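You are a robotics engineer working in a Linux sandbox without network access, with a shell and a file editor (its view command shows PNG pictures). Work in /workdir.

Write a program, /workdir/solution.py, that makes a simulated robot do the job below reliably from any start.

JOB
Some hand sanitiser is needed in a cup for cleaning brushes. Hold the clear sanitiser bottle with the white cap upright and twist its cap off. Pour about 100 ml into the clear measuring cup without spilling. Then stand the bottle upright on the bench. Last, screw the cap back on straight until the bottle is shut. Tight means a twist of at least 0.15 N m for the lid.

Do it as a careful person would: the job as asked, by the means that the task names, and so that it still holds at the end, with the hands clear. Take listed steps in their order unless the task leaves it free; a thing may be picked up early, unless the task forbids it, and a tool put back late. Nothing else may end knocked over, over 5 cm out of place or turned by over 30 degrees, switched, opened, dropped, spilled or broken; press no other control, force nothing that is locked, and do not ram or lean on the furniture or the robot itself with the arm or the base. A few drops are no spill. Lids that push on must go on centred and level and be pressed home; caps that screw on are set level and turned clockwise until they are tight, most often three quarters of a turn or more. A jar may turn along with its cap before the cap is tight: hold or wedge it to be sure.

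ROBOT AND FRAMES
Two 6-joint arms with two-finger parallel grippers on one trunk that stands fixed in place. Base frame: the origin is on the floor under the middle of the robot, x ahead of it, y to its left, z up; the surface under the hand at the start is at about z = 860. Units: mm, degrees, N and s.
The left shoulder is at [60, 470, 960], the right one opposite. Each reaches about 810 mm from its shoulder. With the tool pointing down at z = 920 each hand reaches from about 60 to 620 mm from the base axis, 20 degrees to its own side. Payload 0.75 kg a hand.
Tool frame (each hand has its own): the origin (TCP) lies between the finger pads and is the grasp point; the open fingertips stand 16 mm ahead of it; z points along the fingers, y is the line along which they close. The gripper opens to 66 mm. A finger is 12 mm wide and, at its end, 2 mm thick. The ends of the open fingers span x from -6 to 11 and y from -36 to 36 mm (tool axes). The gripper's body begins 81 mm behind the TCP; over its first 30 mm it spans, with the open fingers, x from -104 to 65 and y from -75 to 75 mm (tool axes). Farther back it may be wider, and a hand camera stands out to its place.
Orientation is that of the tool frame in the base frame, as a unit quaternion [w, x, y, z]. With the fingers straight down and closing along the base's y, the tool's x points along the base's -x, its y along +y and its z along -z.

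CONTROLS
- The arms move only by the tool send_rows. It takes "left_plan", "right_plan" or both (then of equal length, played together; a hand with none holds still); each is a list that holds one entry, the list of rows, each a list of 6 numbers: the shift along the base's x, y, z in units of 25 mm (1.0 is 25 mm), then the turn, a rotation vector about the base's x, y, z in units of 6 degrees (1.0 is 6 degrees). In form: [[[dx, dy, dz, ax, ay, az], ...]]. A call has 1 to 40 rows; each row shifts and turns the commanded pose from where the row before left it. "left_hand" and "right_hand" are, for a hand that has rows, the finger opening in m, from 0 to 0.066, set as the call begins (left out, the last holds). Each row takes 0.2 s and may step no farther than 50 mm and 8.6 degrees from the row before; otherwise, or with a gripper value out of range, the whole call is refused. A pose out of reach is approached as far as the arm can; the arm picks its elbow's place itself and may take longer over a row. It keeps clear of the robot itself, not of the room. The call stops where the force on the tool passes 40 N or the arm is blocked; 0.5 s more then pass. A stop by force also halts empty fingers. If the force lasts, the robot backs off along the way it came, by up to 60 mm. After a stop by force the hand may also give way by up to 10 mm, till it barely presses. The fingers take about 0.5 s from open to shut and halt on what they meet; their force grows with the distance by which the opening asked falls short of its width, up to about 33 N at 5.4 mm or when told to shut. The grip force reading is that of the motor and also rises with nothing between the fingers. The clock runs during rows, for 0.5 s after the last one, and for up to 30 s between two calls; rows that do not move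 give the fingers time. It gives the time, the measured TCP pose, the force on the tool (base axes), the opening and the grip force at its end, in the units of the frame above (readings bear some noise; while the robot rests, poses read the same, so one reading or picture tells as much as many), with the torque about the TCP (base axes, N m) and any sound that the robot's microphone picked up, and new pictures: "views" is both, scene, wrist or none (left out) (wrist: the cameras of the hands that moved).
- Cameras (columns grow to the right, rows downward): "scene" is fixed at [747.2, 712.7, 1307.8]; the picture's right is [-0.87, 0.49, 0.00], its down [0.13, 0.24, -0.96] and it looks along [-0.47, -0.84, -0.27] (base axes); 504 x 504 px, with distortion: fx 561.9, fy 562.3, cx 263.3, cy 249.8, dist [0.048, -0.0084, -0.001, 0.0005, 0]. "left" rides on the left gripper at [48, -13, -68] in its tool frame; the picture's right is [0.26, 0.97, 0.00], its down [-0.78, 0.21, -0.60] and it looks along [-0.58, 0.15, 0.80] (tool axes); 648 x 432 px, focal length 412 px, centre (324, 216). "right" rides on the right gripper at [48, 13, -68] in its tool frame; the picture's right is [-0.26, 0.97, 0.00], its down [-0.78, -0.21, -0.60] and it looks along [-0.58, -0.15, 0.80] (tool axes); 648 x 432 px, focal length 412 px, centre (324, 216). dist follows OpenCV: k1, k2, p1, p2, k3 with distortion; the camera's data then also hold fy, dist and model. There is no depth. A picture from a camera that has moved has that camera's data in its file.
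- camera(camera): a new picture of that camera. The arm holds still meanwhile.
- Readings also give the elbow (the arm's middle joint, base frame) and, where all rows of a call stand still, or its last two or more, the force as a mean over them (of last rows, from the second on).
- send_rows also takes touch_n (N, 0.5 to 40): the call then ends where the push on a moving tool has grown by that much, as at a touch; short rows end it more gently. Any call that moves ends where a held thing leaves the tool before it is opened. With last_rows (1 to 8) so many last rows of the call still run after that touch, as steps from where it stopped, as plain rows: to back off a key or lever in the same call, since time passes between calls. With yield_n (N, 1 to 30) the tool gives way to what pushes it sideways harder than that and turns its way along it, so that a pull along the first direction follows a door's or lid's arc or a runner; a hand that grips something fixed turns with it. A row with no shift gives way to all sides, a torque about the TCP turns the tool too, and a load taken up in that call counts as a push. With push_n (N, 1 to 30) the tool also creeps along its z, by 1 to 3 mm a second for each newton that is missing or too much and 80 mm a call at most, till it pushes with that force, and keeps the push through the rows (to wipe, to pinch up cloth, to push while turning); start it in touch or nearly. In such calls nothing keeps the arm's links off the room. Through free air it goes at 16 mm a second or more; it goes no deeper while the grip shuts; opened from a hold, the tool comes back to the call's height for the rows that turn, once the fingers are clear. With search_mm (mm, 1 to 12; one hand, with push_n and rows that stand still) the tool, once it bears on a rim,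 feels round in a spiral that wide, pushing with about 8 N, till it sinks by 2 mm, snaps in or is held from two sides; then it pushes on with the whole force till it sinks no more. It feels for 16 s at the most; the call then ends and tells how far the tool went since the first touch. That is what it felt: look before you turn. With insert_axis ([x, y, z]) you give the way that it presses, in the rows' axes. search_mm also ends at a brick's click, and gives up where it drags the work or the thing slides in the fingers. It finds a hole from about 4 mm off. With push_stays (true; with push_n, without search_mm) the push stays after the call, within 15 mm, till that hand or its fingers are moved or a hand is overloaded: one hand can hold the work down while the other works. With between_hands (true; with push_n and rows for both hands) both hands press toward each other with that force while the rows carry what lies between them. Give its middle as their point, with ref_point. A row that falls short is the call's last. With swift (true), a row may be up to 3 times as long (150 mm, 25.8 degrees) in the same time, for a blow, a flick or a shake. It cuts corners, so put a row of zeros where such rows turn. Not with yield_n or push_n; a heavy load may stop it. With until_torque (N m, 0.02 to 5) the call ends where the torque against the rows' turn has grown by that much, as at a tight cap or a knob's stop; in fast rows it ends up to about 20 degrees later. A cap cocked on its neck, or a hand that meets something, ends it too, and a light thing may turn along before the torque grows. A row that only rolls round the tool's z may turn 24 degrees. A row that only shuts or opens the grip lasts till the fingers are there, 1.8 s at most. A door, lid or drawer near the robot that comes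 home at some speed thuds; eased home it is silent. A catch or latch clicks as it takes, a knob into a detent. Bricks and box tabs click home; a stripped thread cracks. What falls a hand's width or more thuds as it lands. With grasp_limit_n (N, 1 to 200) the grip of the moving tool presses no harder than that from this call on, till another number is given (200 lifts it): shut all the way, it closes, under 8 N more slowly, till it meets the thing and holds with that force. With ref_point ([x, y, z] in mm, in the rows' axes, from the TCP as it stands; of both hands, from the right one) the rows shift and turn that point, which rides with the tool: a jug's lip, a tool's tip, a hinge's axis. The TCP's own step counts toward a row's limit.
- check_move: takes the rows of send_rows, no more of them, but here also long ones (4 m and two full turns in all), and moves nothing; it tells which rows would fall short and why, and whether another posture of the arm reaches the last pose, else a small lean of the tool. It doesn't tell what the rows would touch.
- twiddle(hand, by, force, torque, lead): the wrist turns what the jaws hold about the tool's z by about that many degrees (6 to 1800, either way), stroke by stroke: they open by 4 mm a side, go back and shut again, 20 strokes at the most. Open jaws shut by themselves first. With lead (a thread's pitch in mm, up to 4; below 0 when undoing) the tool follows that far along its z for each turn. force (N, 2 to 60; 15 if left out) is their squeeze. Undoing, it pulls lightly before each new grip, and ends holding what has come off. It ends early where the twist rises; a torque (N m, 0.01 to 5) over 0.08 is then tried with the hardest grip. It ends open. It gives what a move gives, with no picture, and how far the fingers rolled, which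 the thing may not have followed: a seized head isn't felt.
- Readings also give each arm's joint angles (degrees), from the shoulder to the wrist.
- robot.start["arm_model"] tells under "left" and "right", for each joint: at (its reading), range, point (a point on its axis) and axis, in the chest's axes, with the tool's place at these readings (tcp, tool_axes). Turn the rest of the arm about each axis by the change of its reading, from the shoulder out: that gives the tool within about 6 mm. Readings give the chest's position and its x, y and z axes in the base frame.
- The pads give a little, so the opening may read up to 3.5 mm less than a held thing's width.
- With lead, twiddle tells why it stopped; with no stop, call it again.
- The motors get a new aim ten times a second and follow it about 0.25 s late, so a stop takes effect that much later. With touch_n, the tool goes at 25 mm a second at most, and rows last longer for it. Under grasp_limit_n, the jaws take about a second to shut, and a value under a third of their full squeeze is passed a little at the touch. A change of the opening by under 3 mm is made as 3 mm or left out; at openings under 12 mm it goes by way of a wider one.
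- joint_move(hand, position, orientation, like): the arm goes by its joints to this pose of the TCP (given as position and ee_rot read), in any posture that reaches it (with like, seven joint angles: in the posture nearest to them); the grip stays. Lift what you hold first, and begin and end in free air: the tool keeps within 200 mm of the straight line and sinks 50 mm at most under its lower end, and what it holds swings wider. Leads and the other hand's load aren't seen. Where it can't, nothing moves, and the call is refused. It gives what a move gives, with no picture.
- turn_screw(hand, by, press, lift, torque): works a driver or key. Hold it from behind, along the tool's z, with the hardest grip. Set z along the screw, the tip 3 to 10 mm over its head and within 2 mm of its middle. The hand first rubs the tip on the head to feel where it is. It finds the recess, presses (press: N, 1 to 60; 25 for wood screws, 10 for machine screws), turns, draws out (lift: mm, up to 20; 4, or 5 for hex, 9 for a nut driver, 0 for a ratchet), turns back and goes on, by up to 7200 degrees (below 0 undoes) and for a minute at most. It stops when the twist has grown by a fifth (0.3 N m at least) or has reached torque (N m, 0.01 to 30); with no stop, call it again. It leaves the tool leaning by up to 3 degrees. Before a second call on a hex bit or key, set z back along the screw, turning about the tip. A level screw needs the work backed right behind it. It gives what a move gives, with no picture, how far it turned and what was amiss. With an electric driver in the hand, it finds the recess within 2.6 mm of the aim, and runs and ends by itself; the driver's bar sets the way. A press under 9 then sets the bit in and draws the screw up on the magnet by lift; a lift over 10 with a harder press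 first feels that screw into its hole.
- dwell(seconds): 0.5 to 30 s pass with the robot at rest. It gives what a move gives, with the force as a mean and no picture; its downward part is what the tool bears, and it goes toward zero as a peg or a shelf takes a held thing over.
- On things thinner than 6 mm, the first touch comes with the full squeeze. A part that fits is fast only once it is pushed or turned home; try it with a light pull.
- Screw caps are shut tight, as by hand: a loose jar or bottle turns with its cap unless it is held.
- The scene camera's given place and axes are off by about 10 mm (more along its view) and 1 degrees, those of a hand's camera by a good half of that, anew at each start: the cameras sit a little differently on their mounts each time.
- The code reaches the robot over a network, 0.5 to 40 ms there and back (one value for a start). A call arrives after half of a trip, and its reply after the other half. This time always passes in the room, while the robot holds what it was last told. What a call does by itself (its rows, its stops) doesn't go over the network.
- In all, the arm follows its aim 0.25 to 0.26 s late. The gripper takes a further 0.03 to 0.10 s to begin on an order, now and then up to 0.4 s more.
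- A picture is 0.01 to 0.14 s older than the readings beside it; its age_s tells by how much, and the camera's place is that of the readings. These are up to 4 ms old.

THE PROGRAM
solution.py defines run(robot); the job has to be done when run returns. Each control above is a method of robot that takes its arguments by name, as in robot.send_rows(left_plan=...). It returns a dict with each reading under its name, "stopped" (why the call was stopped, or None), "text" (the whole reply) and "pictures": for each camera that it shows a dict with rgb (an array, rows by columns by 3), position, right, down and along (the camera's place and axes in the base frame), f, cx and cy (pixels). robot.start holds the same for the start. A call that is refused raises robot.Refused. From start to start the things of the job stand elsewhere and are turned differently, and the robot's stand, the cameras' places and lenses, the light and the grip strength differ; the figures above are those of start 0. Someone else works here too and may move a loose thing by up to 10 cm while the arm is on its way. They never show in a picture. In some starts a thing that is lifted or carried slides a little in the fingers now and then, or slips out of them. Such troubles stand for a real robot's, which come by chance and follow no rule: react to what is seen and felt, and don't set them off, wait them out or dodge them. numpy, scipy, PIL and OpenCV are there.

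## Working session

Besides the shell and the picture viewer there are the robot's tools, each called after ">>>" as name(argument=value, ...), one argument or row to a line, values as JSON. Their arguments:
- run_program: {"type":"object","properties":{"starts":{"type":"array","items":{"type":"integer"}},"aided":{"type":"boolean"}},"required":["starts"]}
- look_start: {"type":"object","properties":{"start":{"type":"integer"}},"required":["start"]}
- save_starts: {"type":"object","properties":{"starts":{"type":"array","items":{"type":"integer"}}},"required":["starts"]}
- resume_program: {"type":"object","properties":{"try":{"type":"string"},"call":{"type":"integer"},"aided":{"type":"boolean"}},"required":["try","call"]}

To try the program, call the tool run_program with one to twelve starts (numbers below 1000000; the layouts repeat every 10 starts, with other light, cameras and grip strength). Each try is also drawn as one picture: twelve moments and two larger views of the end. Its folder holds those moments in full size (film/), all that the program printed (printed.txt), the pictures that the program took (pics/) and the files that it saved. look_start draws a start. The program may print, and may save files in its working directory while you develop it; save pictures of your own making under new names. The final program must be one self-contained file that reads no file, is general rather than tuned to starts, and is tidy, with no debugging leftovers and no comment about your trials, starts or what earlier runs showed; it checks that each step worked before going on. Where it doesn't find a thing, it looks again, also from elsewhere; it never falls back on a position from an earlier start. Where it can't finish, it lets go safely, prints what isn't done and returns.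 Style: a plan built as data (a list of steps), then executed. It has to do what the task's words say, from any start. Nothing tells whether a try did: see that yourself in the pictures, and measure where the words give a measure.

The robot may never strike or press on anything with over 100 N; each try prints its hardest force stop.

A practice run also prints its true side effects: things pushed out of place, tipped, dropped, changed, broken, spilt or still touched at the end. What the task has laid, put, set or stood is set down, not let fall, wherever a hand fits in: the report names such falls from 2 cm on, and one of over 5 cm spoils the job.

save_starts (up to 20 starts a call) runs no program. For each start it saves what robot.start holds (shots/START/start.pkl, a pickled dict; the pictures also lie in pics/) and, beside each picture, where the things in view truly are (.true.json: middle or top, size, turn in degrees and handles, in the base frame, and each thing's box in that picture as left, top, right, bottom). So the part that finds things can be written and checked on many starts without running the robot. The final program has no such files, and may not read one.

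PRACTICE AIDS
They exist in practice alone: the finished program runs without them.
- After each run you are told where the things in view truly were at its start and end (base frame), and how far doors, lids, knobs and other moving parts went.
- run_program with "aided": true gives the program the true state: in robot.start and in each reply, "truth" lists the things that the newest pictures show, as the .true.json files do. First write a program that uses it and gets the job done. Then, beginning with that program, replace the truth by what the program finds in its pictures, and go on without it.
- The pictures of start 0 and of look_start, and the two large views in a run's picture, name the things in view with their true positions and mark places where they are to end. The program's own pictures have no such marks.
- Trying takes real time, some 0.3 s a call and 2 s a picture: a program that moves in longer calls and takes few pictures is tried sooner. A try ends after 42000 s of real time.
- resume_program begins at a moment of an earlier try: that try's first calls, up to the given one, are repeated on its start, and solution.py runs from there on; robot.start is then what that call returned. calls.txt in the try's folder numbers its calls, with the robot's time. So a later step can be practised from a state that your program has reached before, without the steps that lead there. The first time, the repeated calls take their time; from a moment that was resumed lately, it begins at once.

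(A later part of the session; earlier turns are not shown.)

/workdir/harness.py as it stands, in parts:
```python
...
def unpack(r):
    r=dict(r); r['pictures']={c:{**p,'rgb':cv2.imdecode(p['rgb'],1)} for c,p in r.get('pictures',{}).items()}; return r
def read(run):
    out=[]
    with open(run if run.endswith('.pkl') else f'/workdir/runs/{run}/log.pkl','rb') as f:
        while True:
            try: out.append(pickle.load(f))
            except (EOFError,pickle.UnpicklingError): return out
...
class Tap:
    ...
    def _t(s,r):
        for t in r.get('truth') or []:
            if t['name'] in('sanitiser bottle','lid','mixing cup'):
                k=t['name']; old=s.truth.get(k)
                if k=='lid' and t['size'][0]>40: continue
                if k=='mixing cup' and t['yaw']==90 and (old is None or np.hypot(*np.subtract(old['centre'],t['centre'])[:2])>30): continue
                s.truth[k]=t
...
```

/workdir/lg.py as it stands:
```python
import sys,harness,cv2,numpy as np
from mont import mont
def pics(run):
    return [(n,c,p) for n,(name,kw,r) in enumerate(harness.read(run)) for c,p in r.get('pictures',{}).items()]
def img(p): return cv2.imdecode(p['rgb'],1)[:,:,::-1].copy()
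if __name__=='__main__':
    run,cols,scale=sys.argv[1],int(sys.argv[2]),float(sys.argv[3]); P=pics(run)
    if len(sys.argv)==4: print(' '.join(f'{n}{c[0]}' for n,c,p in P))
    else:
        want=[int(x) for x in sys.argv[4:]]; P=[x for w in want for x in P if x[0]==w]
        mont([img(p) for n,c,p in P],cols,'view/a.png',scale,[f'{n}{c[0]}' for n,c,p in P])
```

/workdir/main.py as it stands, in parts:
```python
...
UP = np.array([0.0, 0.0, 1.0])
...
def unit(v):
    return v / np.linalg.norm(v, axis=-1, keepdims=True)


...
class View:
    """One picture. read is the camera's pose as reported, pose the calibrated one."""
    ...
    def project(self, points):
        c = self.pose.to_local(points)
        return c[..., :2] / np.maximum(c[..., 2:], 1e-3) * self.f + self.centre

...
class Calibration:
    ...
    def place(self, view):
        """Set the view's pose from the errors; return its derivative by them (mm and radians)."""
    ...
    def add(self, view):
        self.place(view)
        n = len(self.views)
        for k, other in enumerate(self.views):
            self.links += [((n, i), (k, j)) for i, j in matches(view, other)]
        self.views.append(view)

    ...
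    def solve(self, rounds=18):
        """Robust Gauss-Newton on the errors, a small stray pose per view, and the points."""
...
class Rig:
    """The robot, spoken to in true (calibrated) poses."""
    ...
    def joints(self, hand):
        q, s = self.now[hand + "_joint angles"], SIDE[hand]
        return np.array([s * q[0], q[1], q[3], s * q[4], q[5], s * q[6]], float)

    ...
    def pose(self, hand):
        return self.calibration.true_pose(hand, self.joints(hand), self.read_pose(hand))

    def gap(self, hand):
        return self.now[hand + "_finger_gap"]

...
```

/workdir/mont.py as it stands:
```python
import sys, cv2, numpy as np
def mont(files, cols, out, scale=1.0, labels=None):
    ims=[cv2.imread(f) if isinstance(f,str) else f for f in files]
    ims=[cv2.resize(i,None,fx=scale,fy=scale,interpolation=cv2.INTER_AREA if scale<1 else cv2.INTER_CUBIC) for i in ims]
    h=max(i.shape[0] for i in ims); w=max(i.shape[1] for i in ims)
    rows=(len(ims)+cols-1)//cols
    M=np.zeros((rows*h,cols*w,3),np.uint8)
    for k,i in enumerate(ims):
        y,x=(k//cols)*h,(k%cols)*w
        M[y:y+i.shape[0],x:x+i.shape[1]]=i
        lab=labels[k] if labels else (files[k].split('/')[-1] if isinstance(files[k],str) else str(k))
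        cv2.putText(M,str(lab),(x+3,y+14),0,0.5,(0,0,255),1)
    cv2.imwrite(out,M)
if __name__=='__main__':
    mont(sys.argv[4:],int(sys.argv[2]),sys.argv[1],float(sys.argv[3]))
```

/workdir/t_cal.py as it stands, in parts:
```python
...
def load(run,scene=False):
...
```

```bash
cd /workdir && cut -c1-210 runs/007_start0/out.txt | sed "s/'//g; s/, /,/g" | awk 'NR>2'
```

```text
23 pre t 33.3 (san,448,-17,949,-29,0) (lid,448,-17,1033,-29,0) (l,[367.4,24.0,959.8],66.0,6.7,-0.08) (r,[283.5,-326.9,1180.9],66.0,-4.1,-0.03)
  settle left True 0 [ 1.  1.  0. -0.  0. -0.]
  settle left False 2 [ 0. -0.  4. -1. -0.  0.]
27 at t 37.3 (san,448,-17,949,-29,0) (lid,448,-17,1033,-29,0) (l,[448.0,-16.9,955.9],66.0,-7.4,-0.07) (r,[283.5,-327.2,1181.7],66.0,-1.2,-0.01)
30 gripped t 39.1 (san,448,-16,949,-29,0) (lid,448,-16,1034,-29,0) (l,[447.7,-16.7,955.8],50.4,-0.6,0.07) (r,[283.5,-327.3,1182.0],66.0,-1.0,-0.04)
33 lifted t 40.5 (san,449,-17,978,-29,1) (lid,450,-19,1063,-29,1) (l,[448.8,-17.8,985.2],50.4,-12.7,0.17) (r,[283.0,-327.2,1182.6],66.0,-0.9,-0.02)
37 over W t 43.7 (san,319,-85,989,-71,2) (lid,318,-83,1073,-71,2) (l,[317.8,-89.5,996.1],49.8,3.2,-0.06) (r,[282.9,-327.4,1183.0],66.0,-0.2,0.0)
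   [38 send_rows t=45.3] stopped in row 4 (left hand): the force on the tool changed by as much as was asked; the commanded pose now lies on the rows line,as far along as the tool got
stopped in row 4 (left hand): the force on the tool changed by as much as was asked; the commanded pose now lies on the rows line,as far along as the tool got [  2.   1. -25.   0.   0.   0.]
39 down t 45.3 (san,319,-87,977,-71,1) (lid,319,-85,1062,-71,1) (l,[318.4,-90.6,985.0],49.8,-4.6,0.05) (r,[283.0,-327.5,1182.9],66.0,-4.7,0.1)
42 released t 46.6 (san,314,-89,949,-71,0) (lid,314,-89,1033,-71,0) (l,[318.3,-90.7,984.6],66.0,-4.5,-0.01) (r,[283.0,-327.5,1183.0],66.0,-3.9,0.07)
  settle left True 2 [-0.  0. -0. -0. -0. -0.]
47 regripped t 50.6 (san,315,-89,949,-71,1) (lid,316,-88,1034,-71,1) (l,[313.4,-90.4,960.3],50.2,3.6,0.01) (r,[282.9,-327.4,1183.2],66.0,-3.3,0.09)
  settle right True 1 [-0.  1.  0. -0.  0.  0.]
52 above cap t 55.7 (san,316,-89,949,-71,0) (lid,316,-89,1034,-71,0) (l,[313.6,-90.9,960.3],50.2,2.4,0.02) (r,[316.2,-88.9,1071.5],66.0,9.8,0.02)
  settle right False 3 [-0.  0.  2.  0. -0.  0.]
60 cap gripped t 61.9 (san,316,-89,949,-71,0) (lid,316,-89,1034,-71,0) (l,[314.0,-91.3,960.2],50.2,3.6,0.06) (r,[315.7,-88.6,1042.2],26.4,6.6,-0.04)
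62 rolled 94 t 64.1 (san,315,-90,949,-71,0) (lid,315,-90,1035,-8,0) (l,[312.5,-91.9,960.5],50.2,4.6,0.08) (r,[315.6,-89.2,1043.1],26.4,-16.6,-0.05)
64 rolled 30 t 66.3 (san,314,-91,950,-71,0) (lid,314,-91,1036,56,0) (l,[312.0,-92.4,961.0],50.2,3.1,0.05) (r,[315.5,-88.2,1044.2],26.4,-8.0,-0.1)
66 rolled -34 t 68.5 (san,314,-91,950,-71,1) (lid,315,-92,1037,120,1) (l,[312.0,-92.6,961.0],50.2,4.8,0.04) (r,[314.6,-88.1,1045.3],26.4,-16.5,-0.03)
68 rolled -98 t 70.6 (san,315,-90,950,-71,1) (lid,317,-91,1037,-175,1) (l,[313.4,-92.0,961.1],50.2,3.0,-0.02) (r,[314.6,-88.3,1046.2],26.4,-3.7,-0.06)
70 rolled -162 t 72.7 (san,316,-90,950,-71,1) (lid,318,-91,1039,-112,1) (l,[314.1,-92.0,960.4],50.2,2.1,0.0) (r,[315.9,-89.6,1047.7],26.4,-8.0,-0.03)
   [71 send_rows t=74.1] stopped in row 3 (right hand): the force on the tool changed by as much as was asked; the commanded pose now lies on the rows line,as far along as the tool got
stopped in row 3 (right hand): the force on the tool changed by as much as was asked; the commanded pose now lies on the rows line,as far along as the tool got
74 pulled t 74.1 (san,316,-90,949,-71,1) (lid,318,-92,1044,-111,1) (l,[313.9,-92.0,960.2],50.2,1.9,0.04) (r,[316.5,-90.2,1052.8],26.4,-8.0,-0.01)
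cap in hand [ 0.  2. -4. -0. -0. 40.]
78 cap up t 75.7 (san,316,-90,949,-71,1) (lid,318,-91,1080,-112,1) (l,[313.9,-92.0,960.2],50.2,1.5,0.08) (r,[316.2,-89.4,1088.1],26.4,-13.4,0.07)
pour -46.59362139922617 1
cap spot [ 350. -270.  879.]
81 cap over bench t 80.0 (san,316,-90,949,-71,1) (lid,350,-272,896,-133,0) (l,[314.0,-91.9,960.2],50.2,1.4,0.02) (r,[349.5,-270.6,905.6],26.4,6.9,-0.04)
   [82 send_rows t=82.5] stopped in row 10 (right hand): the force on the tool changed by as much as was asked; the commanded pose now lies on the rows line,as far along as the tool got
stopped in row 10 (right hand): the force on the tool changed by as much as was asked; the commanded pose now lies on the rows line,as far along as the tool got [-1. -1.  2. -0.  0. -0.]
84 cap down t 82.5 (san,316,-90,949,-71,1) (lid,351,-271,868,-133,0) (l,[314.0,-91.9,960.2],50.2,1.0,0.06) (r,[350.6,-269.1,877.1],26.4,0.9,0.02)
86 cap let go t 83.9 (san,316,-90,949,-71,1) (lid,351,-271,868,-133,0) (l,[314.0,-91.9,960.2],50.2,1.7,0.04) (r,[349.5,-269.4,877.1],66.0,0.3,-0.01)
89 cap left t 85.5 (san,316,-90,949,-71,1) (lid,351,-271,868,-133,0) (l,[314.0,-92.0,960.2],50.2,1.3,0.05) (r,[352.2,-269.5,943.7],66.0,-9.1,0.04)
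watch [ 446. -131. 1009.] [-22.  60. -77.]
93 watch t 91.1 (san,316,-90,949,-71,1) (lid,351,-271,868,-133,0) (l,[314.0,-92.0,960.2],50.2,0.4,0.03) (r,[443.9,-131.3,1006.4],66.0,5.6,0.21)
98 by cup t 95.8 (san,308,153,998,-52,1) (lid,351,-271,868,-133,0) (l,[306.5,151.9,1009.6],50.2,-14.9,-0.04) (r,[443.7,-131.6,1005.0],66.0,3.8,0.16)
  settle left True 0 [ 1. -2.  1. -0. -0. -0.]
  tilt 55.1 [-16. -12. 166.]
103 55 t 100.1 (san,310,157,975,-50,56) (lid,351,-271,868,-133,0) (l,[314.3,161.0,981.4],50.2,2.9,-0.05) (r,[443.5,-131.8,1004.3],66.0,2.8,0.12)
  tilt 58.2 [-15. -17. 164.]
107 pour t 102.3 (san,309,151,978,-51,59) (lid,351,-271,868,-133,0) (l,[313.3,155.1,983.2],50.2,5.4,0.04) (r,[443.5,-131.8,1004.0],66.0,1.3,0.12)
  tilt 61.0 [-13. -12. 160.]
111 pour t 104.5 (san,310,154,977,-51,62) (lid,351,-271,868,-133,0) (l,[314.7,158.6,982.5],50.2,-11.1,-0.07) (r,[443.3,-131.9,1003.6],66.0,1.9,0.07)
  tilt 64.0 [-12. -13. 157.]
115 pour t 107.0 (san,309,150,978,-50,65) (lid,351,-271,868,-133,0) (l,[314.2,154.9,982.9],50.2,6.1,-0.11) (r,[443.3,-131.9,1003.4],66.0,1.5,0.08)
  tilt 66.9 [-13. -12. 153.]
119 pour t 109.4 (san,307,151,978,-50,68) (lid,351,-271,868,-133,0) (l,[311.7,156.1,982.3],50.2,-16.1,0.06) (r,[443.3,-131.9,1003.2],66.0,1.4,0.09)
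  tilt 70.0 [-11. -11. 151.]
123 pour t 111.8 (san,307,150,981,-50,71) (lid,351,-271,868,-133,0) (l,[312.6,155.3,984.5],50.2,5.8,0.06) (r,[443.4,-132.0,1003.3],66.0,1.6,0.06)
  tilt 73.0 [-10. -11. 148.]
127 pour t 114.3 (san,307,149,983,-50,74) (lid,351,-271,868,-133,0) (l,[312.4,154.4,985.4],50.2,-17.6,0.0) (r,[443.4,-132.0,1003.2],66.0,0.7,0.05)
  tilt 75.9 [-13.  -9. 145.]
131 pour t 116.7 (san,304,150,983,-49,76) (lid,351,-271,868,-133,0) (l,[309.7,155.6,985.9],50.2,-9.6,-0.11) (r,[443.5,-132.0,1003.0],66.0,0.6,0.02)
133 wait t 119.3 (san,304,151,983,-49,76) (lid,351,-271,868,-133,0) (l,[309.3,155.8,986.0],50.2,-8.5,-0.12) (r,[443.5,-131.9,1002.9],66.0,-0.1,0.03)
  tilt 79.0 [ -9. -11. 145.]
137 pour t 121.6 (san,306,148,988,-49,80) (lid,351,-271,868,-133,0) (l,[311.8,153.8,990.3],50.2,-10.2,0.0) (r,[443.5,-131.9,1002.8],66.0,1.0,0.02)
  tilt 82.0 [-10.  -8. 140.]
141 pour t 123.8 (san,305,151,988,-49,83) (lid,351,-271,868,-133,0) (l,[310.7,156.1,989.2],50.2,-13.1,-0.06) (r,[443.5,-131.6,1002.7],66.0,0.1,0.03)
143 wait t 126.4 (san,305,151,988,-49,83) (lid,351,-271,868,-133,0) (l,[310.4,156.3,989.1],50.2,-12.9,-0.08) (r,[443.5,-131.6,1002.6],66.0,1.0,0.01)
  tilt 84.9 [ -9. -10. 140.]
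147 pour t 128.7 (san,306,148,993,-49,86) (lid,351,-271,868,-133,0) (l,[311.2,153.5,993.6],50.2,-11.4,0.02) (r,[443.5,-131.6,1002.6],66.0,0.4,-0.03)
  tilt 88.1 [ -8.  -6. 137.]
151 pour t 131.1 (san,308,151,995,-48,89) (lid,351,-271,868,-133,0) (l,[313.1,156.6,994.9],50.2,-14.3,-0.04) (r,[443.5,-131.6,1002.5],66.0,0.8,0.0)
156 back t 138.1 (san,309,152,985,-53,1) (lid,351,-271,868,-133,0) (l,[307.6,150.6,995.5],50.2,-17.4,0.11) (r,[443.6,-131.6,1002.3],66.0,1.3,-0.01)
161 lifted t 141.9 (san,310,151,986,-53,1) (lid,351,-271,868,-133,0) (l,[307.7,149.7,997.1],50.2,-14.5,0.1) (r,[285.6,-327.2,1184.0],66.0,9.4,-0.01)
165 over W t 146.4 (san,320,-88,969,-76,1) (lid,351,-271,868,-133,0) (l,[320.1,-93.1,981.5],49.2,-12.6,-0.03) (r,[285.0,-327.4,1183.6],66.0,5.6,0.01)
   [166 send_rows t=147.6] stopped in row 1 (left hand): the force on the tool changed by as much as was asked; the commanded pose now lies on the rows line,as far along as the tool got
stopped in row 1 (left hand): the force on the tool changed by as much as was asked; the commanded pose now lies on the rows line,as far along as the tool got [  0.   3. -23.  -1.  -0.   0.]
167 down t 147.6 (san,320,-88,970,-76,0) (lid,351,-271,868,-133,0) (l,[320.0,-93.1,982.5],49.2,2.0,0.03) (r,[284.9,-327.5,1183.5],66.0,2.9,0.09)
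170 released t 148.9 (san,320,-87,949,-75,0) (lid,351,-271,868,-133,0) (l,[319.4,-92.2,981.6],66.0,-0.6,-0.06) (r,[284.9,-327.5,1183.5],66.0,2.0,0.08)
  settle left True 2 [-1. -1. -0.  0.  0. -0.]
175 regripped t 153.1 (san,323,-85,949,-74,1) (lid,351,-271,868,-133,0) (l,[320.8,-85.9,959.8],50.8,3.7,0.08) (r,[284.8,-327.4,1183.3],66.0,0.5,0.11)
  settle right True 2 [ 0. -0.  1. -0.  0.  0.]
179 over cap t 158.3 (san,323,-85,949,-74,1) (lid,351,-271,868,-133,0) (l,[320.6,-86.0,959.6],50.8,3.5,0.02) (r,[350.9,-270.9,908.5],66.0,-3.2,0.05)
  settle right False 2 [-0.  1.  2.  0. -0. -0.]
185 cap taken t 163.6 (san,323,-85,949,-74,1) (lid,353,-274,870,-134,0) (l,[320.4,-86.1,959.6],50.8,4.5,0.01) (r,[351.7,-272.5,879.6],26.2,-1.5,-0.01)
  settle right False 4 [-0. -0. -4. -0.  0.  0.]
195 cap over t 173.3 (san,323,-85,949,-74,1) (lid,325,-86,1059,-120,1) (l,[320.4,-86.1,959.6],50.8,4.7,0.06) (r,[323.0,-84.9,1070.0],26.0,-11.1,-0.02)
   [196 send_rows t=174.4] stopped in row 2 (right hand): the force on the tool changed by as much as was asked; the commanded pose now lies on the rows line,as far along as the tool got
stopped in row 2 (right hand): the force on the tool changed by as much as was asked; the commanded pose now lies on the rows line,as far along as the tool got [  0.  -1. -24.  -0.   0.   0.]
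199 cap on t 174.4 (san,323,-85,949,-74,1) (lid,325,-85,1057,-120,1) (l,[320.3,-86.1,959.6],50.8,0.8,0.04) (r,[322.8,-84.4,1068.2],26.0,-2.4,-0.02)
None
201 rolled -98 t 176.6 (san,323,-85,949,-74,1) (lid,325,-87,1057,177,1) (l,[320.2,-86.1,959.6],50.8,1.1,0.05) (r,[323.1,-83.4,1067.4],26.0,6.2,0.04)
None
203 rolled -34 t 178.7 (san,323,-85,949,-74,1) (lid,324,-87,1054,113,1) (l,[320.3,-86.1,959.6],50.8,1.5,0.1) (r,[323.7,-82.9,1064.2],26.0,1.8,0.02)
None
205 rolled 30 t 180.8 (san,323,-85,949,-74,1) (lid,323,-86,1050,49,1) (l,[320.4,-86.1,959.6],50.8,1.4,0.04) (r,[324.0,-82.6,1060.3],26.0,-0.5,0.04)
None
207 rolled 94 t 183.0 (san,323,-85,949,-74,1) (lid,322,-85,1050,-15,1) (l,[320.4,-86.1,959.6],50.8,1.8,0.04) (r,[323.4,-84.1,1060.5],26.0,-8.7,0.05)
None
209 rolled 158 t 185.2 (san,323,-85,949,-74,1) (lid,324,-85,1053,-79,1) (l,[320.4,-86.1,959.6],50.8,1.6,0.06) (r,[322.9,-84.8,1063.4],26.0,-5.6,0.03)
None
215 rolled -99 t 199.2 (san,323,-85,950,-74,2) (lid,325,-87,1036,-126,2) (l,[320.8,-86.1,959.7],50.6,-1.2,-0.12) (r,[323.7,-84.3,1044.8],26.2,9.9,0.02)
None
217 rolled -35 t 201.4 (san,323,-85,950,-74,2) (lid,324,-87,1036,170,2) (l,[320.7,-86.1,959.7],50.6,-0.9,0.0) (r,[323.9,-84.0,1044.1],26.2,11.0,0.09)
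None
219 rolled 30 t 203.5 (san,323,-85,950,-74,2) (lid,324,-87,1035,105,2) (l,[320.7,-86.1,959.7],50.6,-1.8,-0.04) (r,[325.1,-84.6,1043.4],26.0,5.3,0.07)
None
221 rolled 93 t 205.7 (san,323,-85,950,-74,2) (lid,323,-87,1034,42,2) (l,[320.1,-86.4,959.8],50.6,-1.5,-0.12) (r,[324.1,-86.0,1043.0],26.2,0.4,0.23)
   [222 send_rows t=207.1] stopped in row 5 (right hand): the torque grew by the amount asked; the commanded pose is now the measured one
stopped in row 5 (right hand): the torque grew by the amount asked; the commanded pose is now the measured one
223 rolled 114 t 207.1 (san,322,-86,950,-74,1) (lid,323,-86,1034,30,1) (l,[319.5,-86.6,959.9],50.6,1.2,0.29) (r,[323.1,-86.1,1042.9],26.4,3.8,-0.35)
225 tight t 207.1 (san,322,-86,950,-74,1) (lid,323,-86,1034,30,1) (l,[319.5,-86.6,959.9],50.6,1.2,0.29) (r,[323.1,-86.1,1042.9],26.4,3.8,-0.35)
230 end t 209.6 (san,322,-85,949,-74,1) (lid,322,-86,1034,30,1) (l,[319.5,-86.5,959.6],50.6,1.5,0.07) (r,[324.0,-84.6,1107.6],66.0,-15.2,-0.01)
234 end t 212.3 (san,322,-84,949,-74,0) (lid,322,-84,1034,30,0) (l,[286.7,-17.6,970.1],65.6,-8.0,0.06) (r,[324.4,-84.6,1108.8],66.0,-13.4,0.03)
real 2814 s cpu 9 s calls 234
```

View /workdir/runs/007_start0/film.png

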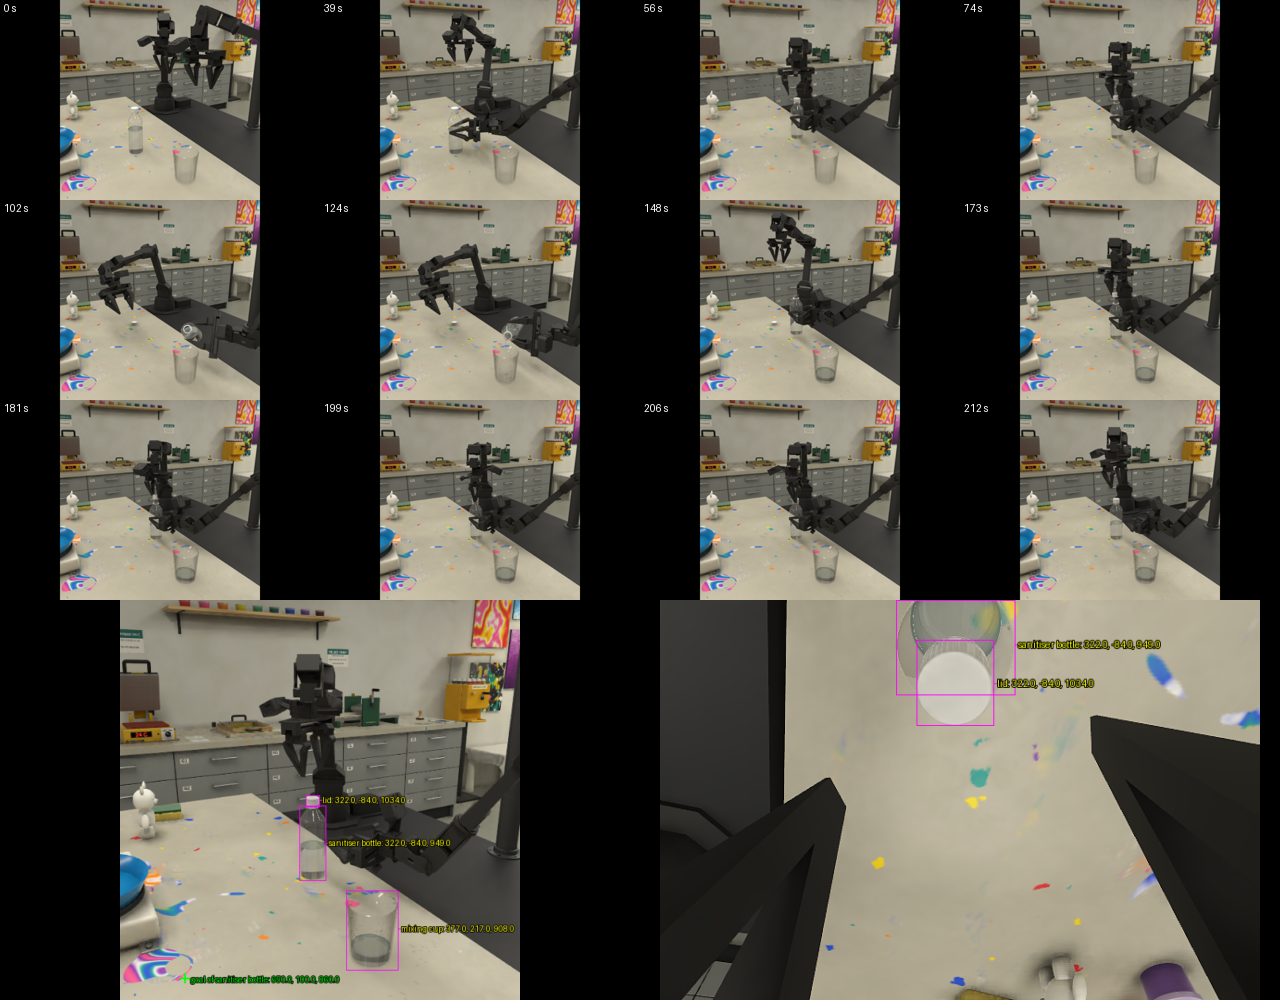

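```bash
cd /workdir && python lg.py 007_start0 3 0.66 93 102 126 136 140 143 146 150 155
```

```text
(no output)
```

View /workdir/view/a.png

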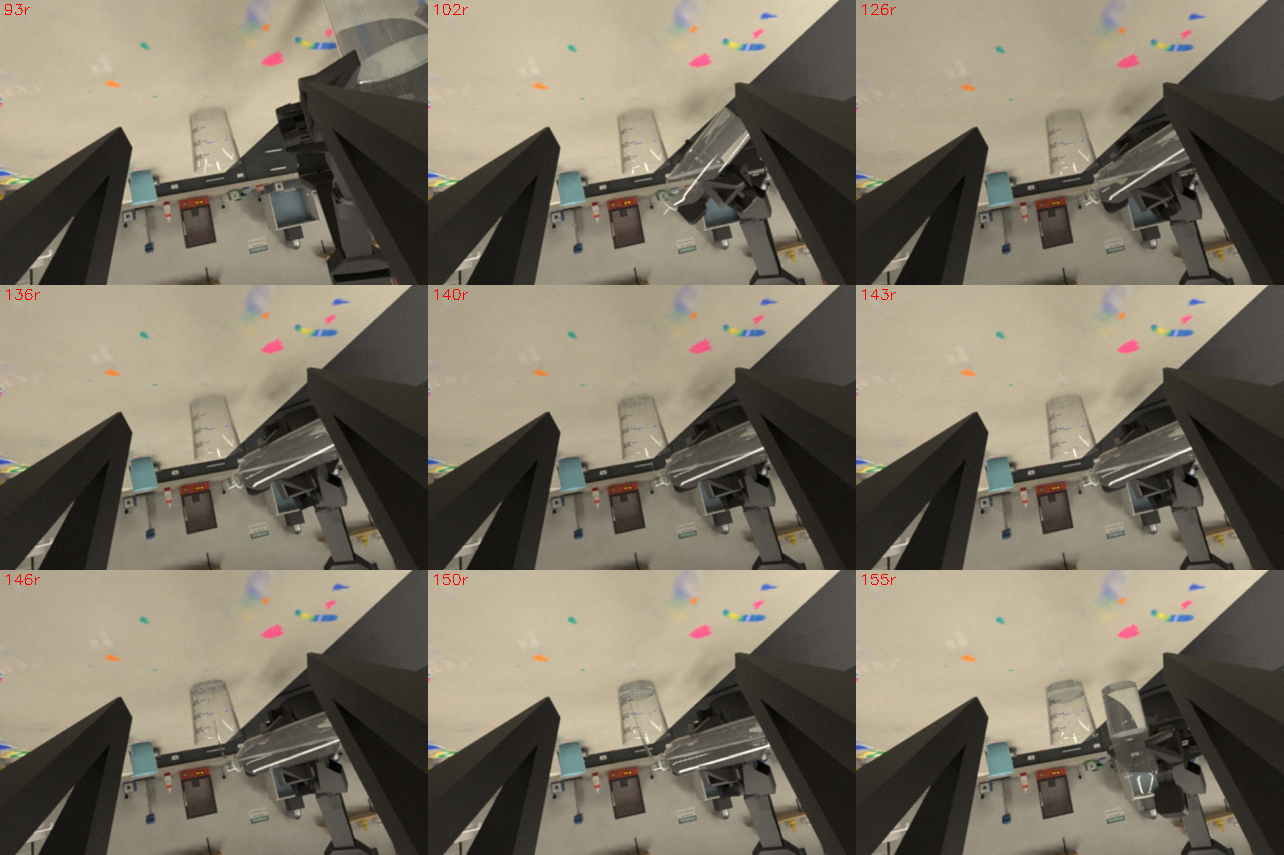

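```bash
cd /workdir && cat > dv.py <<'E'
"""dev: load a run's log, calibrate from its survey, give calibrated Views."""
import harness,pickle,os
from main import *
from mont import mont
class Run:
    def __init__(s,run,ncal=18):
        s.name=run; s.L=harness.read(run); s.rig=Rig(type('R',(),{'start':s.L[0][2]})); s.nows=[]; now=None; s.T=[]; tap=harness.Tap.__new__(harness.Tap); tap.__dict__['truth']={}
        for name,kw,r in s.L:
            if 'left_position' in r: now=r
            s.nows.append(now); tap._t(r); s.T.append(dict(tap.truth))
        f=f'/workdir/runs/{run}/cal.pkl'
        if os.path.exists(f): s.rig.calibration.errors=pickle.load(open(f,'rb'))
        else:
            for n in range(ncal+1):
                for c in s.L[n][2].get('pictures',{}):
                    if c!='scene': s.rig.calibration.add(s.view(n,c))
            s.rig.calibration.solve(); pickle.dump(s.rig.calibration.errors,open(f,'wb'))
    def at(s,n): s.rig.now=s.nows[n]; return s.rig
    def cams(s,cam): return [n for n,(_,_,r) in enumerate(s.L) if cam in r.get('pictures',{})]
    def view(s,n,c=None):
        P=harness.unpack(s.L[n][2])['pictures']; c=c or list(P)[0]; rig=s.at(n)
        v=View(c,P[c]) if c=='scene' else View(c,P[c],rig.joints(c),rig.gap(c))
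        rig.calibration.place(v); return v
    def foot(s,n,k='mixing cup'): return np.r_[s.T[n][k]['centre'][:2],860.]
def crop(v,centre,w,h,out=3.0,img=None):
    """Upright virtual view centred on a point: w x h mm at `out` px per mm."""
    d=centre-v.pose.p; z=unit(d); x=unit(np.cross(z,UP)); y=np.cross(z,x)
    gx,gy=np.meshgrid((np.arange(int(w*out))-w*out/2)/out,(np.arange(int(h*out))-h*out/2)/out)
    p=v.project(centre+gx[...,None]*x+gy[...,None]*y).astype(np.float32)
    return cv2.remap(v.rgb if img is None else img,p[...,0],p[...,1],cv2.INTER_CUBIC)[:,:,::-1].copy()
def out(ims,cols,labels=None,scale=1.0): mont(ims,cols,'view/a.png',scale,labels)
E
python - <<'E'
from dv import *
R=Run('007_start0'); K=R.foot(93)
ns=[93,140,143,146,150,155,103,141,147,151,156,234]
out([crop(R.view(n),K+UP*60,105,150,2.0) for n in ns],6,[str(n) for n in ns])
E
```

```text
(no output)
```

View /workdir/view/a.png

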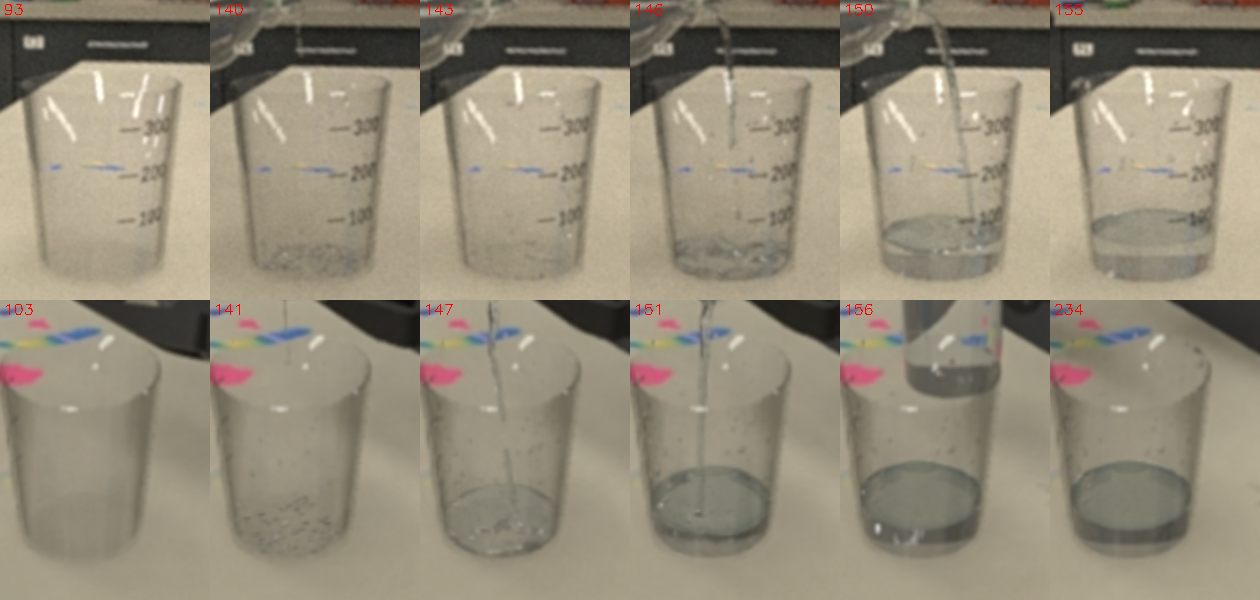

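```bash
cd /workdir
for s in 1 3 6 7; do echo == $s; grep -E "^[0-9]+ (gripped|lifted|over W|down|released|regripped|cap gripped|rolled -?1[5-6].|pulled|cap up|cap over|cap down|cap left|by cup|back|cap taken|cap on|tight|watch)|MOVED" runs/007_start$s/out.txt | sed "s/'//g; s/, /,/g; s/\.[0-9]\]/]/g; s/\.[0-9],\([-0-9]*\)\.[0-9],/,\1,/g; s/ t [0-9.]*//" | sed -E 's/,-?[0-9.]+,-?[0-9]\.[0-9]+\)/)/g' | cut -c1-150; done; tail -12 runs/007_start2/out.txt | head -3 | cut -c1-200; grep -E "^[0-9]+ " runs/007_start2/out.txt | tail -6 | cut -c1-200
```

```text
== 1
28 gripped (san,551,-84,949,76,0) (lid,551,-84,1034,76,0) (r,[553,-87,959],50) (l,[283,326,1182],66)
31 lifted (san,552,-84,971,76,1) (lid,554,-83,1056,76,1) (r,[555,-87,981],50) (l,[283,326,1182],66)
35 over W (san,347,122,977,103,1) (lid,347,123,1061,103,1) (r,[350,120,988],50) (l,[283,327,1183],66)
37 down (san,349,122,972,102,1) (lid,349,123,1056,102,1) (r,[352,119,983],50) (l,[283,327,1183],66)
40 released (san,349,118,949,102,1) (lid,349,117,1034,102,1) (r,[352,119,981],65) (l,[283,327,1183],66)
45 regripped (san,346,119,949,102,0) (lid,346,119,1034,102,0) (r,[349,116,959],50) (l,[283,327,1182],66)
56 cap gripped (san,346,119,949,101,0) (lid,345,119,1034,101,1) (r,[349,116,959],50) (l,[346,120,1043],26)
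66 rolled -163 (san,343,120,949,101,1) (lid,344,118,1039,61,1) (r,[346,117,960],50) (l,[347,121,1049],26)
70 pulled (san,343,120,949,101,1) (lid,344,117,1041,61,1) (r,[346,117,960],50) (l,[347,121,1050],26)
85 rolled -162 (san,343,121,949,101,1) (lid,343,119,1040,21,2) (r,[345,118,960],50) (l,[348,118,1050],26)
89 pulled (san,343,121,949,101,1) (lid,343,119,1041,21,1) (r,[345,118,960],50) (l,[348,117,1051],26)
104 rolled -162 (san,341,121,949,102,0) (lid,341,118,1048,-19,1) (r,[344,119,959],50) (l,[345,119,1061],26)
108 pulled (san,341,121,949,102,0) (lid,341,118,1051,-19,1) (r,[344,119,959],50) (l,[345,119,1064],26)
112 cap up (san,341,121,949,102,0) (lid,340,119,1091,-19,1) (r,[344,119,959],50) (l,[344,120,1104],26)
116 watch (san,341,121,949,102,0) (lid,532,217,1010,160,53) (r,[344,119,959],50) (l,[536,226,1017],26)
121 by cup (san,484,107,992,91,1) (lid,532,218,1008,160,53) (r,[487,103,1001],50) (l,[536,227,1016],26)
181 back (san,484,110,983,92,1) (lid,532,218,1004,160,53) (r,[487,106,993],50) (l,[537,227,1012],26)
186 lifted (san,484,110,987,92,1) (lid,278,326,1169,-1,2) (r,[487,107,997],50) (l,[283,327,1184],26)
190 over W (san,344,121,979,102,0) (lid,278,326,1169,-1,2) (r,[347,118,989],50) (l,[283,327,1183],26)
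192 down (san,344,121,979,102,1) (lid,278,326,1169,-1,2) (r,[347,118,989],50) (l,[283,327,1183],26)
195 released (san,345,121,949,102,0) (lid,278,326,1169,-1,2) (r,[347,118,989],65) (l,[283,327,1183],26)
200 regripped (san,342,122,949,102,1) (lid,278,326,1169,-1,2) (r,[345,119,960],50) (l,[283,328,1183],26)
206 cap over (san,342,122,949,102,1) (lid,337,120,1053,-19,1) (r,[345,120,960],50) (l,[341,122,1066],26)
210 cap on (san,343,122,949,102,1) (lid,337,121,1046,-19,1) (r,[345,120,959],50) (l,[341,122,1060],26)
220 rolled 157 (san,344,121,949,101,0) (lid,337,125,1046,22,1) (r,[347,119,960],50) (l,[339,125,1060],26)
228 tight (san,342,121,950,101,5) (lid,321,154,874,56,90) (r,[345,120,960],50) (l,[338,112,1035],0)
== 3
29 gripped (san,351,-20,950,-79,1) (lid,352,-20,1034,-79,1) (r,[350,-17,959],49) (l,[283,327,1182],66)
32 lifted (san,351,-21,978,-79,1) (lid,352,-21,1063,-79,1) (r,[350,-19,988],49) (l,[283,327,1183],66)
36 over W (san,381,119,978,-74,1) (lid,381,119,1063,-74,1) (r,[379,121,988],49) (l,[283,327,1183],66)
38 down (san,381,120,969,-74,1) (lid,381,120,1054,-74,1) (r,[379,122,979],49) (l,[283,327,1183],66)
41 released (san,379,119,949,-79,1) (lid,378,120,1034,-79,1) (r,[379,122,979],65) (l,[283,327,1183],66)
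46 regripped (san,379,118,949,-79,0) (lid,380,118,1034,-79,0) (r,[378,119,959],49) (l,[283,327,1183],66)
60 cap gripped (san,378,119,949,-79,1) (lid,379,120,1034,-79,1) (r,[377,120,959],49) (l,[377,114,1044],26)
70 rolled -160 (san,379,118,949,-79,1) (lid,380,120,1038,-119,1) (r,[378,119,959],49) (l,[377,113,1048],26)
74 pulled (san,379,118,950,-79,2) (lid,380,120,1038,-119,1) (r,[378,119,959],49) (l,[377,113,1048],26)
89 rolled -160 (san,379,118,950,-79,3) (lid,384,123,1049,-165,2) (r,[378,120,960],49) (l,[379,120,1061],26)
93 pulled (san,379,118,950,-79,3) (lid,383,123,1052,-165,2) (r,[378,120,960],49) (l,[378,120,1065],26)
97 cap up (san,379,118,950,-79,3) (lid,383,123,1089,-165,2) (r,[378,120,960],49) (l,[378,120,1101],26)
101 watch (san,379,118,950,-79,3) (lid,334,430,1013,-12,53) (r,[378,120,960],49) (l,[332,438,1022],26)
106 by cup (san,390,206,991,-85,2) (lid,334,430,1012,-12,53) (r,[390,207,1001],49) (l,[332,438,1021],26)
165 back (san,389,208,980,-86,3) (lid,334,430,1010,-12,53) (r,[388,209,990],49) (l,[332,438,1019],26)
170 lifted (san,389,208,982,-86,3) (lid,285,333,1169,-150,3) (r,[389,209,992],49) (l,[281,329,1183],26)
174 over W (san,379,116,988,-78,2) (lid,285,332,1170,-150,3) (r,[377,117,998],49) (l,[281,329,1184],26)
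176 down (san,380,116,973,-78,3) (lid,286,332,1170,-150,3) (r,[379,117,983],49) (l,[281,329,1184],26)
179 released (san,377,112,949,-78,0) (lid,285,332,1170,-150,3) (r,[380,116,982],66) (l,[281,329,1184],26)
184 regripped (san,378,111,949,-78,0) (lid,285,332,1170,-150,3) (r,[377,112,960],49) (l,[281,329,1184],26)
190 cap over (san,378,112,949,-78,0) (lid,382,114,1052,-166,2) (r,[377,112,960],49) (l,[378,111,1065],26)
194 cap on (san,378,112,949,-78,0) (lid,383,114,1046,-166,1) (r,[377,112,960],49) (l,[378,110,1059],26)
204 rolled 160 (san,378,112,949,-78,0) (lid,381,115,1046,-126,3) (r,[376,113,960],49) (l,[375,111,1059],26)
212 tight (san,382,109,950,-79,4) (lid,342,301,868,-157,180) (r,[380,110,960],49) (l,[368,96,1036],0)
== 6
29 gripped (san,448,6,949,-161,1) (lid,450,7,1034,-161,1) (l,[447,3,960],52) (r,[283,-327,1182],66)
32 lifted (san,448,6,974,-161,2) (lid,451,6,1058,-161,2) (l,[447,4,983],52) (r,[283,-327,1182],66)
36 over W (san,320,-89,975,-175,1) (lid,321,-88,1059,-175,1) (l,[319,-88,985],52) (r,[283,-327,1183],66)
38 down (san,321,-89,950,-176,2) (lid,324,-89,1034,-176,2) (l,[320,-88,960],52) (r,[283,-327,1183],66)
41 released (san,319,-90,949,-176,0) (lid,319,-90,1033,-176,0) (l,[320,-88,960],65) (r,[283,-327,1183],66)
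45 regripped (san,317,-91,949,-176,0) (lid,317,-91,1034,-176,0) (l,[316,-90,962],52) (r,[283,-327,1183],66)
57 cap gripped (san,317,-91,949,-176,0) (lid,316,-91,1034,-175,0) (l,[316,-90,962],52) (r,[316,-91,1042],26)
67 rolled -155 (san,317,-92,953,-175,1) (lid,315,-91,1042,144,1) (l,[316,-91,966],52) (r,[317,-91,1051],26)
71 pulled (san,317,-92,952,-175,1) (lid,316,-91,1044,144,1) (l,[316,-91,965],52) (r,[317,-91,1053],26)
86 rolled -155 (san,318,-91,950,-175,3) (lid,316,-89,1048,107,1) (l,[317,-90,963],52) (r,[317,-89,1058],26)
90 pulled (san,318,-91,950,-175,3) (lid,315,-89,1050,107,0) (l,[317,-90,963],52) (r,[316,-90,1060],26)
94 cap up (san,318,-91,950,-175,3) (lid,316,-89,1089,107,0) (l,[317,-90,963],52) (r,[317,-89,1099],26)
97 cap over bench (san,318,-91,950,-175,2) (lid,347,-270,892,85,0) (l,[317,-90,963],52) (r,[347,-271,903],26)
100 cap down (san,318,-91,950,-175,2) (lid,351,-268,868,85,0) (l,[317,-90,963],52) (r,[350,-270,878],26)
105 cap left (san,318,-91,950,-175,2) (lid,351,-268,868,85,0) (l,[317,-90,963],52) (r,[352,-267,943],66)
109 watch (san,318,-91,950,-174,2) (lid,351,-268,868,85,0) (l,[317,-90,963],52) (r,[507,-73,978],66)
114 by cup (san,506,141,987,-167,3) (lid,351,-268,868,85,0) (l,[509,137,1001],52) (r,[507,-74,976],66)
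173 back (san,506,138,982,-167,3) (lid,351,-268,868,85,0) (l,[509,135,996],52) (r,[508,-74,975],66)
178 lifted (san,506,138,983,-167,3) (lid,351,-268,868,85,0) (l,[508,135,997],52) (r,[285,-325,1183],66)
182 over W (san,320,-90,971,-171,4) (lid,351,-268,868,85,0) (l,[320,-90,989],52) (r,[284,-326,1182],66)
184 down (san,321,-89,963,-170,3) (lid,351,-268,868,85,0) (l,[321,-90,981],52) (r,[284,-326,1182],66)
187 released (san,323,-93,949,-170,0) (lid,351,-268,868,85,0) (l,[320,-89,979],66) (r,[284,-326,1183],66)
192 regripped (san,324,-93,949,-170,0) (lid,351,-268,868,85,0) (l,[323,-91,959],52) (r,[284,-326,1183],66)
202 cap taken (san,324,-93,949,-170,0) (lid,350,-265,868,86,0) (l,[323,-91,959],52) (r,[351,-267,878],26)
209 cap over (san,324,-93,949,-170,0) (lid,321,-93,1056,107,0) (l,[323,-91,959],52) (r,[323,-93,1066],26)
213 cap on (san,324,-93,949,-170,0) (lid,320,-92,1046,107,1) (l,[323,-91,959],52) (r,[323,-92,1056],26)
223 rolled 165 (san,321,-93,951,-171,2) (lid,321,-96,1037,148,2) (l,[320,-92,960],52) (r,[322,-95,1047],26)
235 tight (san,329,-90,950,-170,3) (lid,332,-86,1034,-24,3) (l,[328,-88,959],52) (r,[325,-93,1040],24)
== 7
29 gripped (san,548,-94,949,-133,2) (lid,546,-95,1034,-133,2) (r,[552,-93,960],51) (l,[283,327,1182],66)
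32 lifted (san,548,-92,1068,-133,0) (lid,548,-92,1153,-133,0) (r,[553,-91,1079],51) (l,[283,327,1183],66)
36 over W (san,316,90,978,-153,1) (lid,315,89,1062,-153,1) (r,[320,90,989],51) (l,[282,328,1183],66)
38 down (san,316,89,949,-153,1) (lid,314,89,1034,-153,1) (r,[320,89,961],51) (l,[282,328,1183],66)
41 released (san,318,90,949,-153,0) (lid,318,89,1034,-153,0) (r,[319,89,960],66) (l,[282,328,1183],66)
44 regripped (san,318,90,949,-153,0) (lid,318,90,1034,-153,0) (r,[321,89,959],51) (l,[282,328,1183],66)
57 cap gripped (san,317,89,949,-151,1) (lid,317,88,1034,-151,1) (r,[320,89,960],51) (l,[318,91,1042],26)
67 rolled -161 (san,316,89,952,-151,1) (lid,315,87,1042,168,1) (r,[319,89,963],51) (l,[318,91,1051],26)
71 pulled (san,316,89,951,-151,1) (lid,315,87,1043,168,1) (r,[319,89,961],51) (l,[318,91,1051],26)
86 rolled -161 (san,316,89,949,-151,1) (lid,315,87,1046,132,0) (r,[319,89,960],51) (l,[319,91,1049],26)
90 pulled (san,316,89,949,-151,1) (lid,315,86,1046,132,0) (r,[319,89,960],51) (l,[319,90,1050],26)
94 cap up (san,316,89,949,-151,1) (lid,314,89,1089,131,0) (r,[319,89,960],51) (l,[318,93,1092],26)
98 watch (san,316,89,949,-151,1) (lid,456,116,1017,-60,51) (r,[319,89,960],51) (l,[461,117,1022],26)
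103 by cup (san,360,-2,990,-161,2) (lid,456,117,1016,-60,51) (r,[363,-1,1001],51) (l,[460,118,1021],26)
161 back (san,360,-2,985,-160,2) (lid,456,117,1010,-59,51) (r,[364,-1,995],50) (l,[461,118,1015],26)
166 lifted (san,360,-1,988,-160,2) (lid,282,323,1181,154,1) (r,[364,-0,998],50) (l,[284,327,1184],26)
170 over W (san,316,89,975,-150,1) (lid,282,323,1181,154,1) (r,[320,89,986],50) (l,[284,327,1184],26)
172 down (san,319,89,965,-151,1) (lid,282,323,1181,154,1) (r,[322,89,975],50) (l,[284,327,1184],26)
175 released (san,321,88,949,-150,1) (lid,282,323,1181,154,1) (r,[322,89,975],66) (l,[284,327,1184],26)
180 regripped (san,319,90,949,-151,0) (lid,281,323,1180,154,1) (r,[321,86,959],52) (l,[284,327,1183],26)
189 cap over (san,319,90,949,-151,0) (lid,316,86,1062,132,0) (r,[321,86,959],52) (l,[319,90,1065],26)
193 cap on (san,319,90,949,-151,0) (lid,315,86,1059,132,0) (r,[321,86,959],52) (l,[319,91,1062],26)
203 rolled 158 (san,319,90,949,-150,0) (lid,319,88,1056,172,0) (r,[321,86,959],52) (l,[320,91,1059],26)
209 rolled -159 (san,314,89,950,-151,1) (lid,337,42,868,-25,0) (r,[317,88,960],52) (l,[318,88,1041],20)
211 tight (san,314,89,950,-150,1) (lid,337,42,868,-25,0) (r,[317,88,960],52) (l,[318,88,1041],20)
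    try: fn(tap)
         ~~^^^^^
  File "/workdir/exp2.py", line 37, in run
30 gripped t 38.7 ('san', 490, -228, 949, -110, 1) ('lid', 489, -229, 1034, -110, 1) ('r', [489.3, -223.1, 963.9], 49.3, -6.4, -0.06) ('l', [283.4, 327.3, 1182.4], 66.1, -0.1, 0.05)
33 lifted t 40.0 ('san', 489, -228, 976, -110, 1) ('lid', 489, -229, 1060, -110, 1) ('r', [488.8, -222.9, 990.1], 49.3, -14.0, -0.08) ('l', [283.4, 327.3, 1182.7], 66.1, 0.7, 0.04)
37 over W t 45.1 ('san', 324, 53, 975, -76, 1) ('lid', 324, 52, 1060, -76, 1) ('r', [321.4, 60.4, 987.9], 49.3, 3.4, -0.07) ('l', [283.3, 327.5, 1183.3], 66.1, 1.0, 0.04)
39 down t 46.4 ('san', 325, 53, 973, -77, 1) ('lid', 325, 51, 1058, -77, 1) ('r', [322.1, 59.9, 985.8], 49.3, -2.2, -0.04) ('l', [283.3, 327.5, 1183.3], 66.1, 0.9, -0.02)
42 released t 47.8 ('san', 325, 54, 949, -77, 0) ('lid', 325, 54, 1033, -77, 0) ('r', [322.1, 59.7, 983.6], 66.1, -4.1, -0.06) ('l', [283.3, 327.5, 1183.3], 66.1, 0.2, -0.07)
47 regripped t 52.1 ('san', 330, 50, 949, -78, 2) ('lid', 332, 48, 1034, -78, 2) ('r', [326.0, 53.5, 961.4], 50.7, 7.2, 0.07) ('l', [283.4, 327.4, 1183.4], 66.1, 0.6, -0.04)
```

```bash
cd /workdir
python - <<'E'
from dv import *
R=Run('007_start2'); ns=[(0,'left'),(0,'right')]+[(n,None) for n in range(1,19) if R.L[n][0]=='camera']
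out([R.view(*n).rgb[:,:,::-1].copy() for n in ns]+[R.view(0,'scene').rgb[40:472,:,::-1].copy()],4,[str(n[0]) for n in ns]+['s'],0.5)
E
```

```text
(no output)
```

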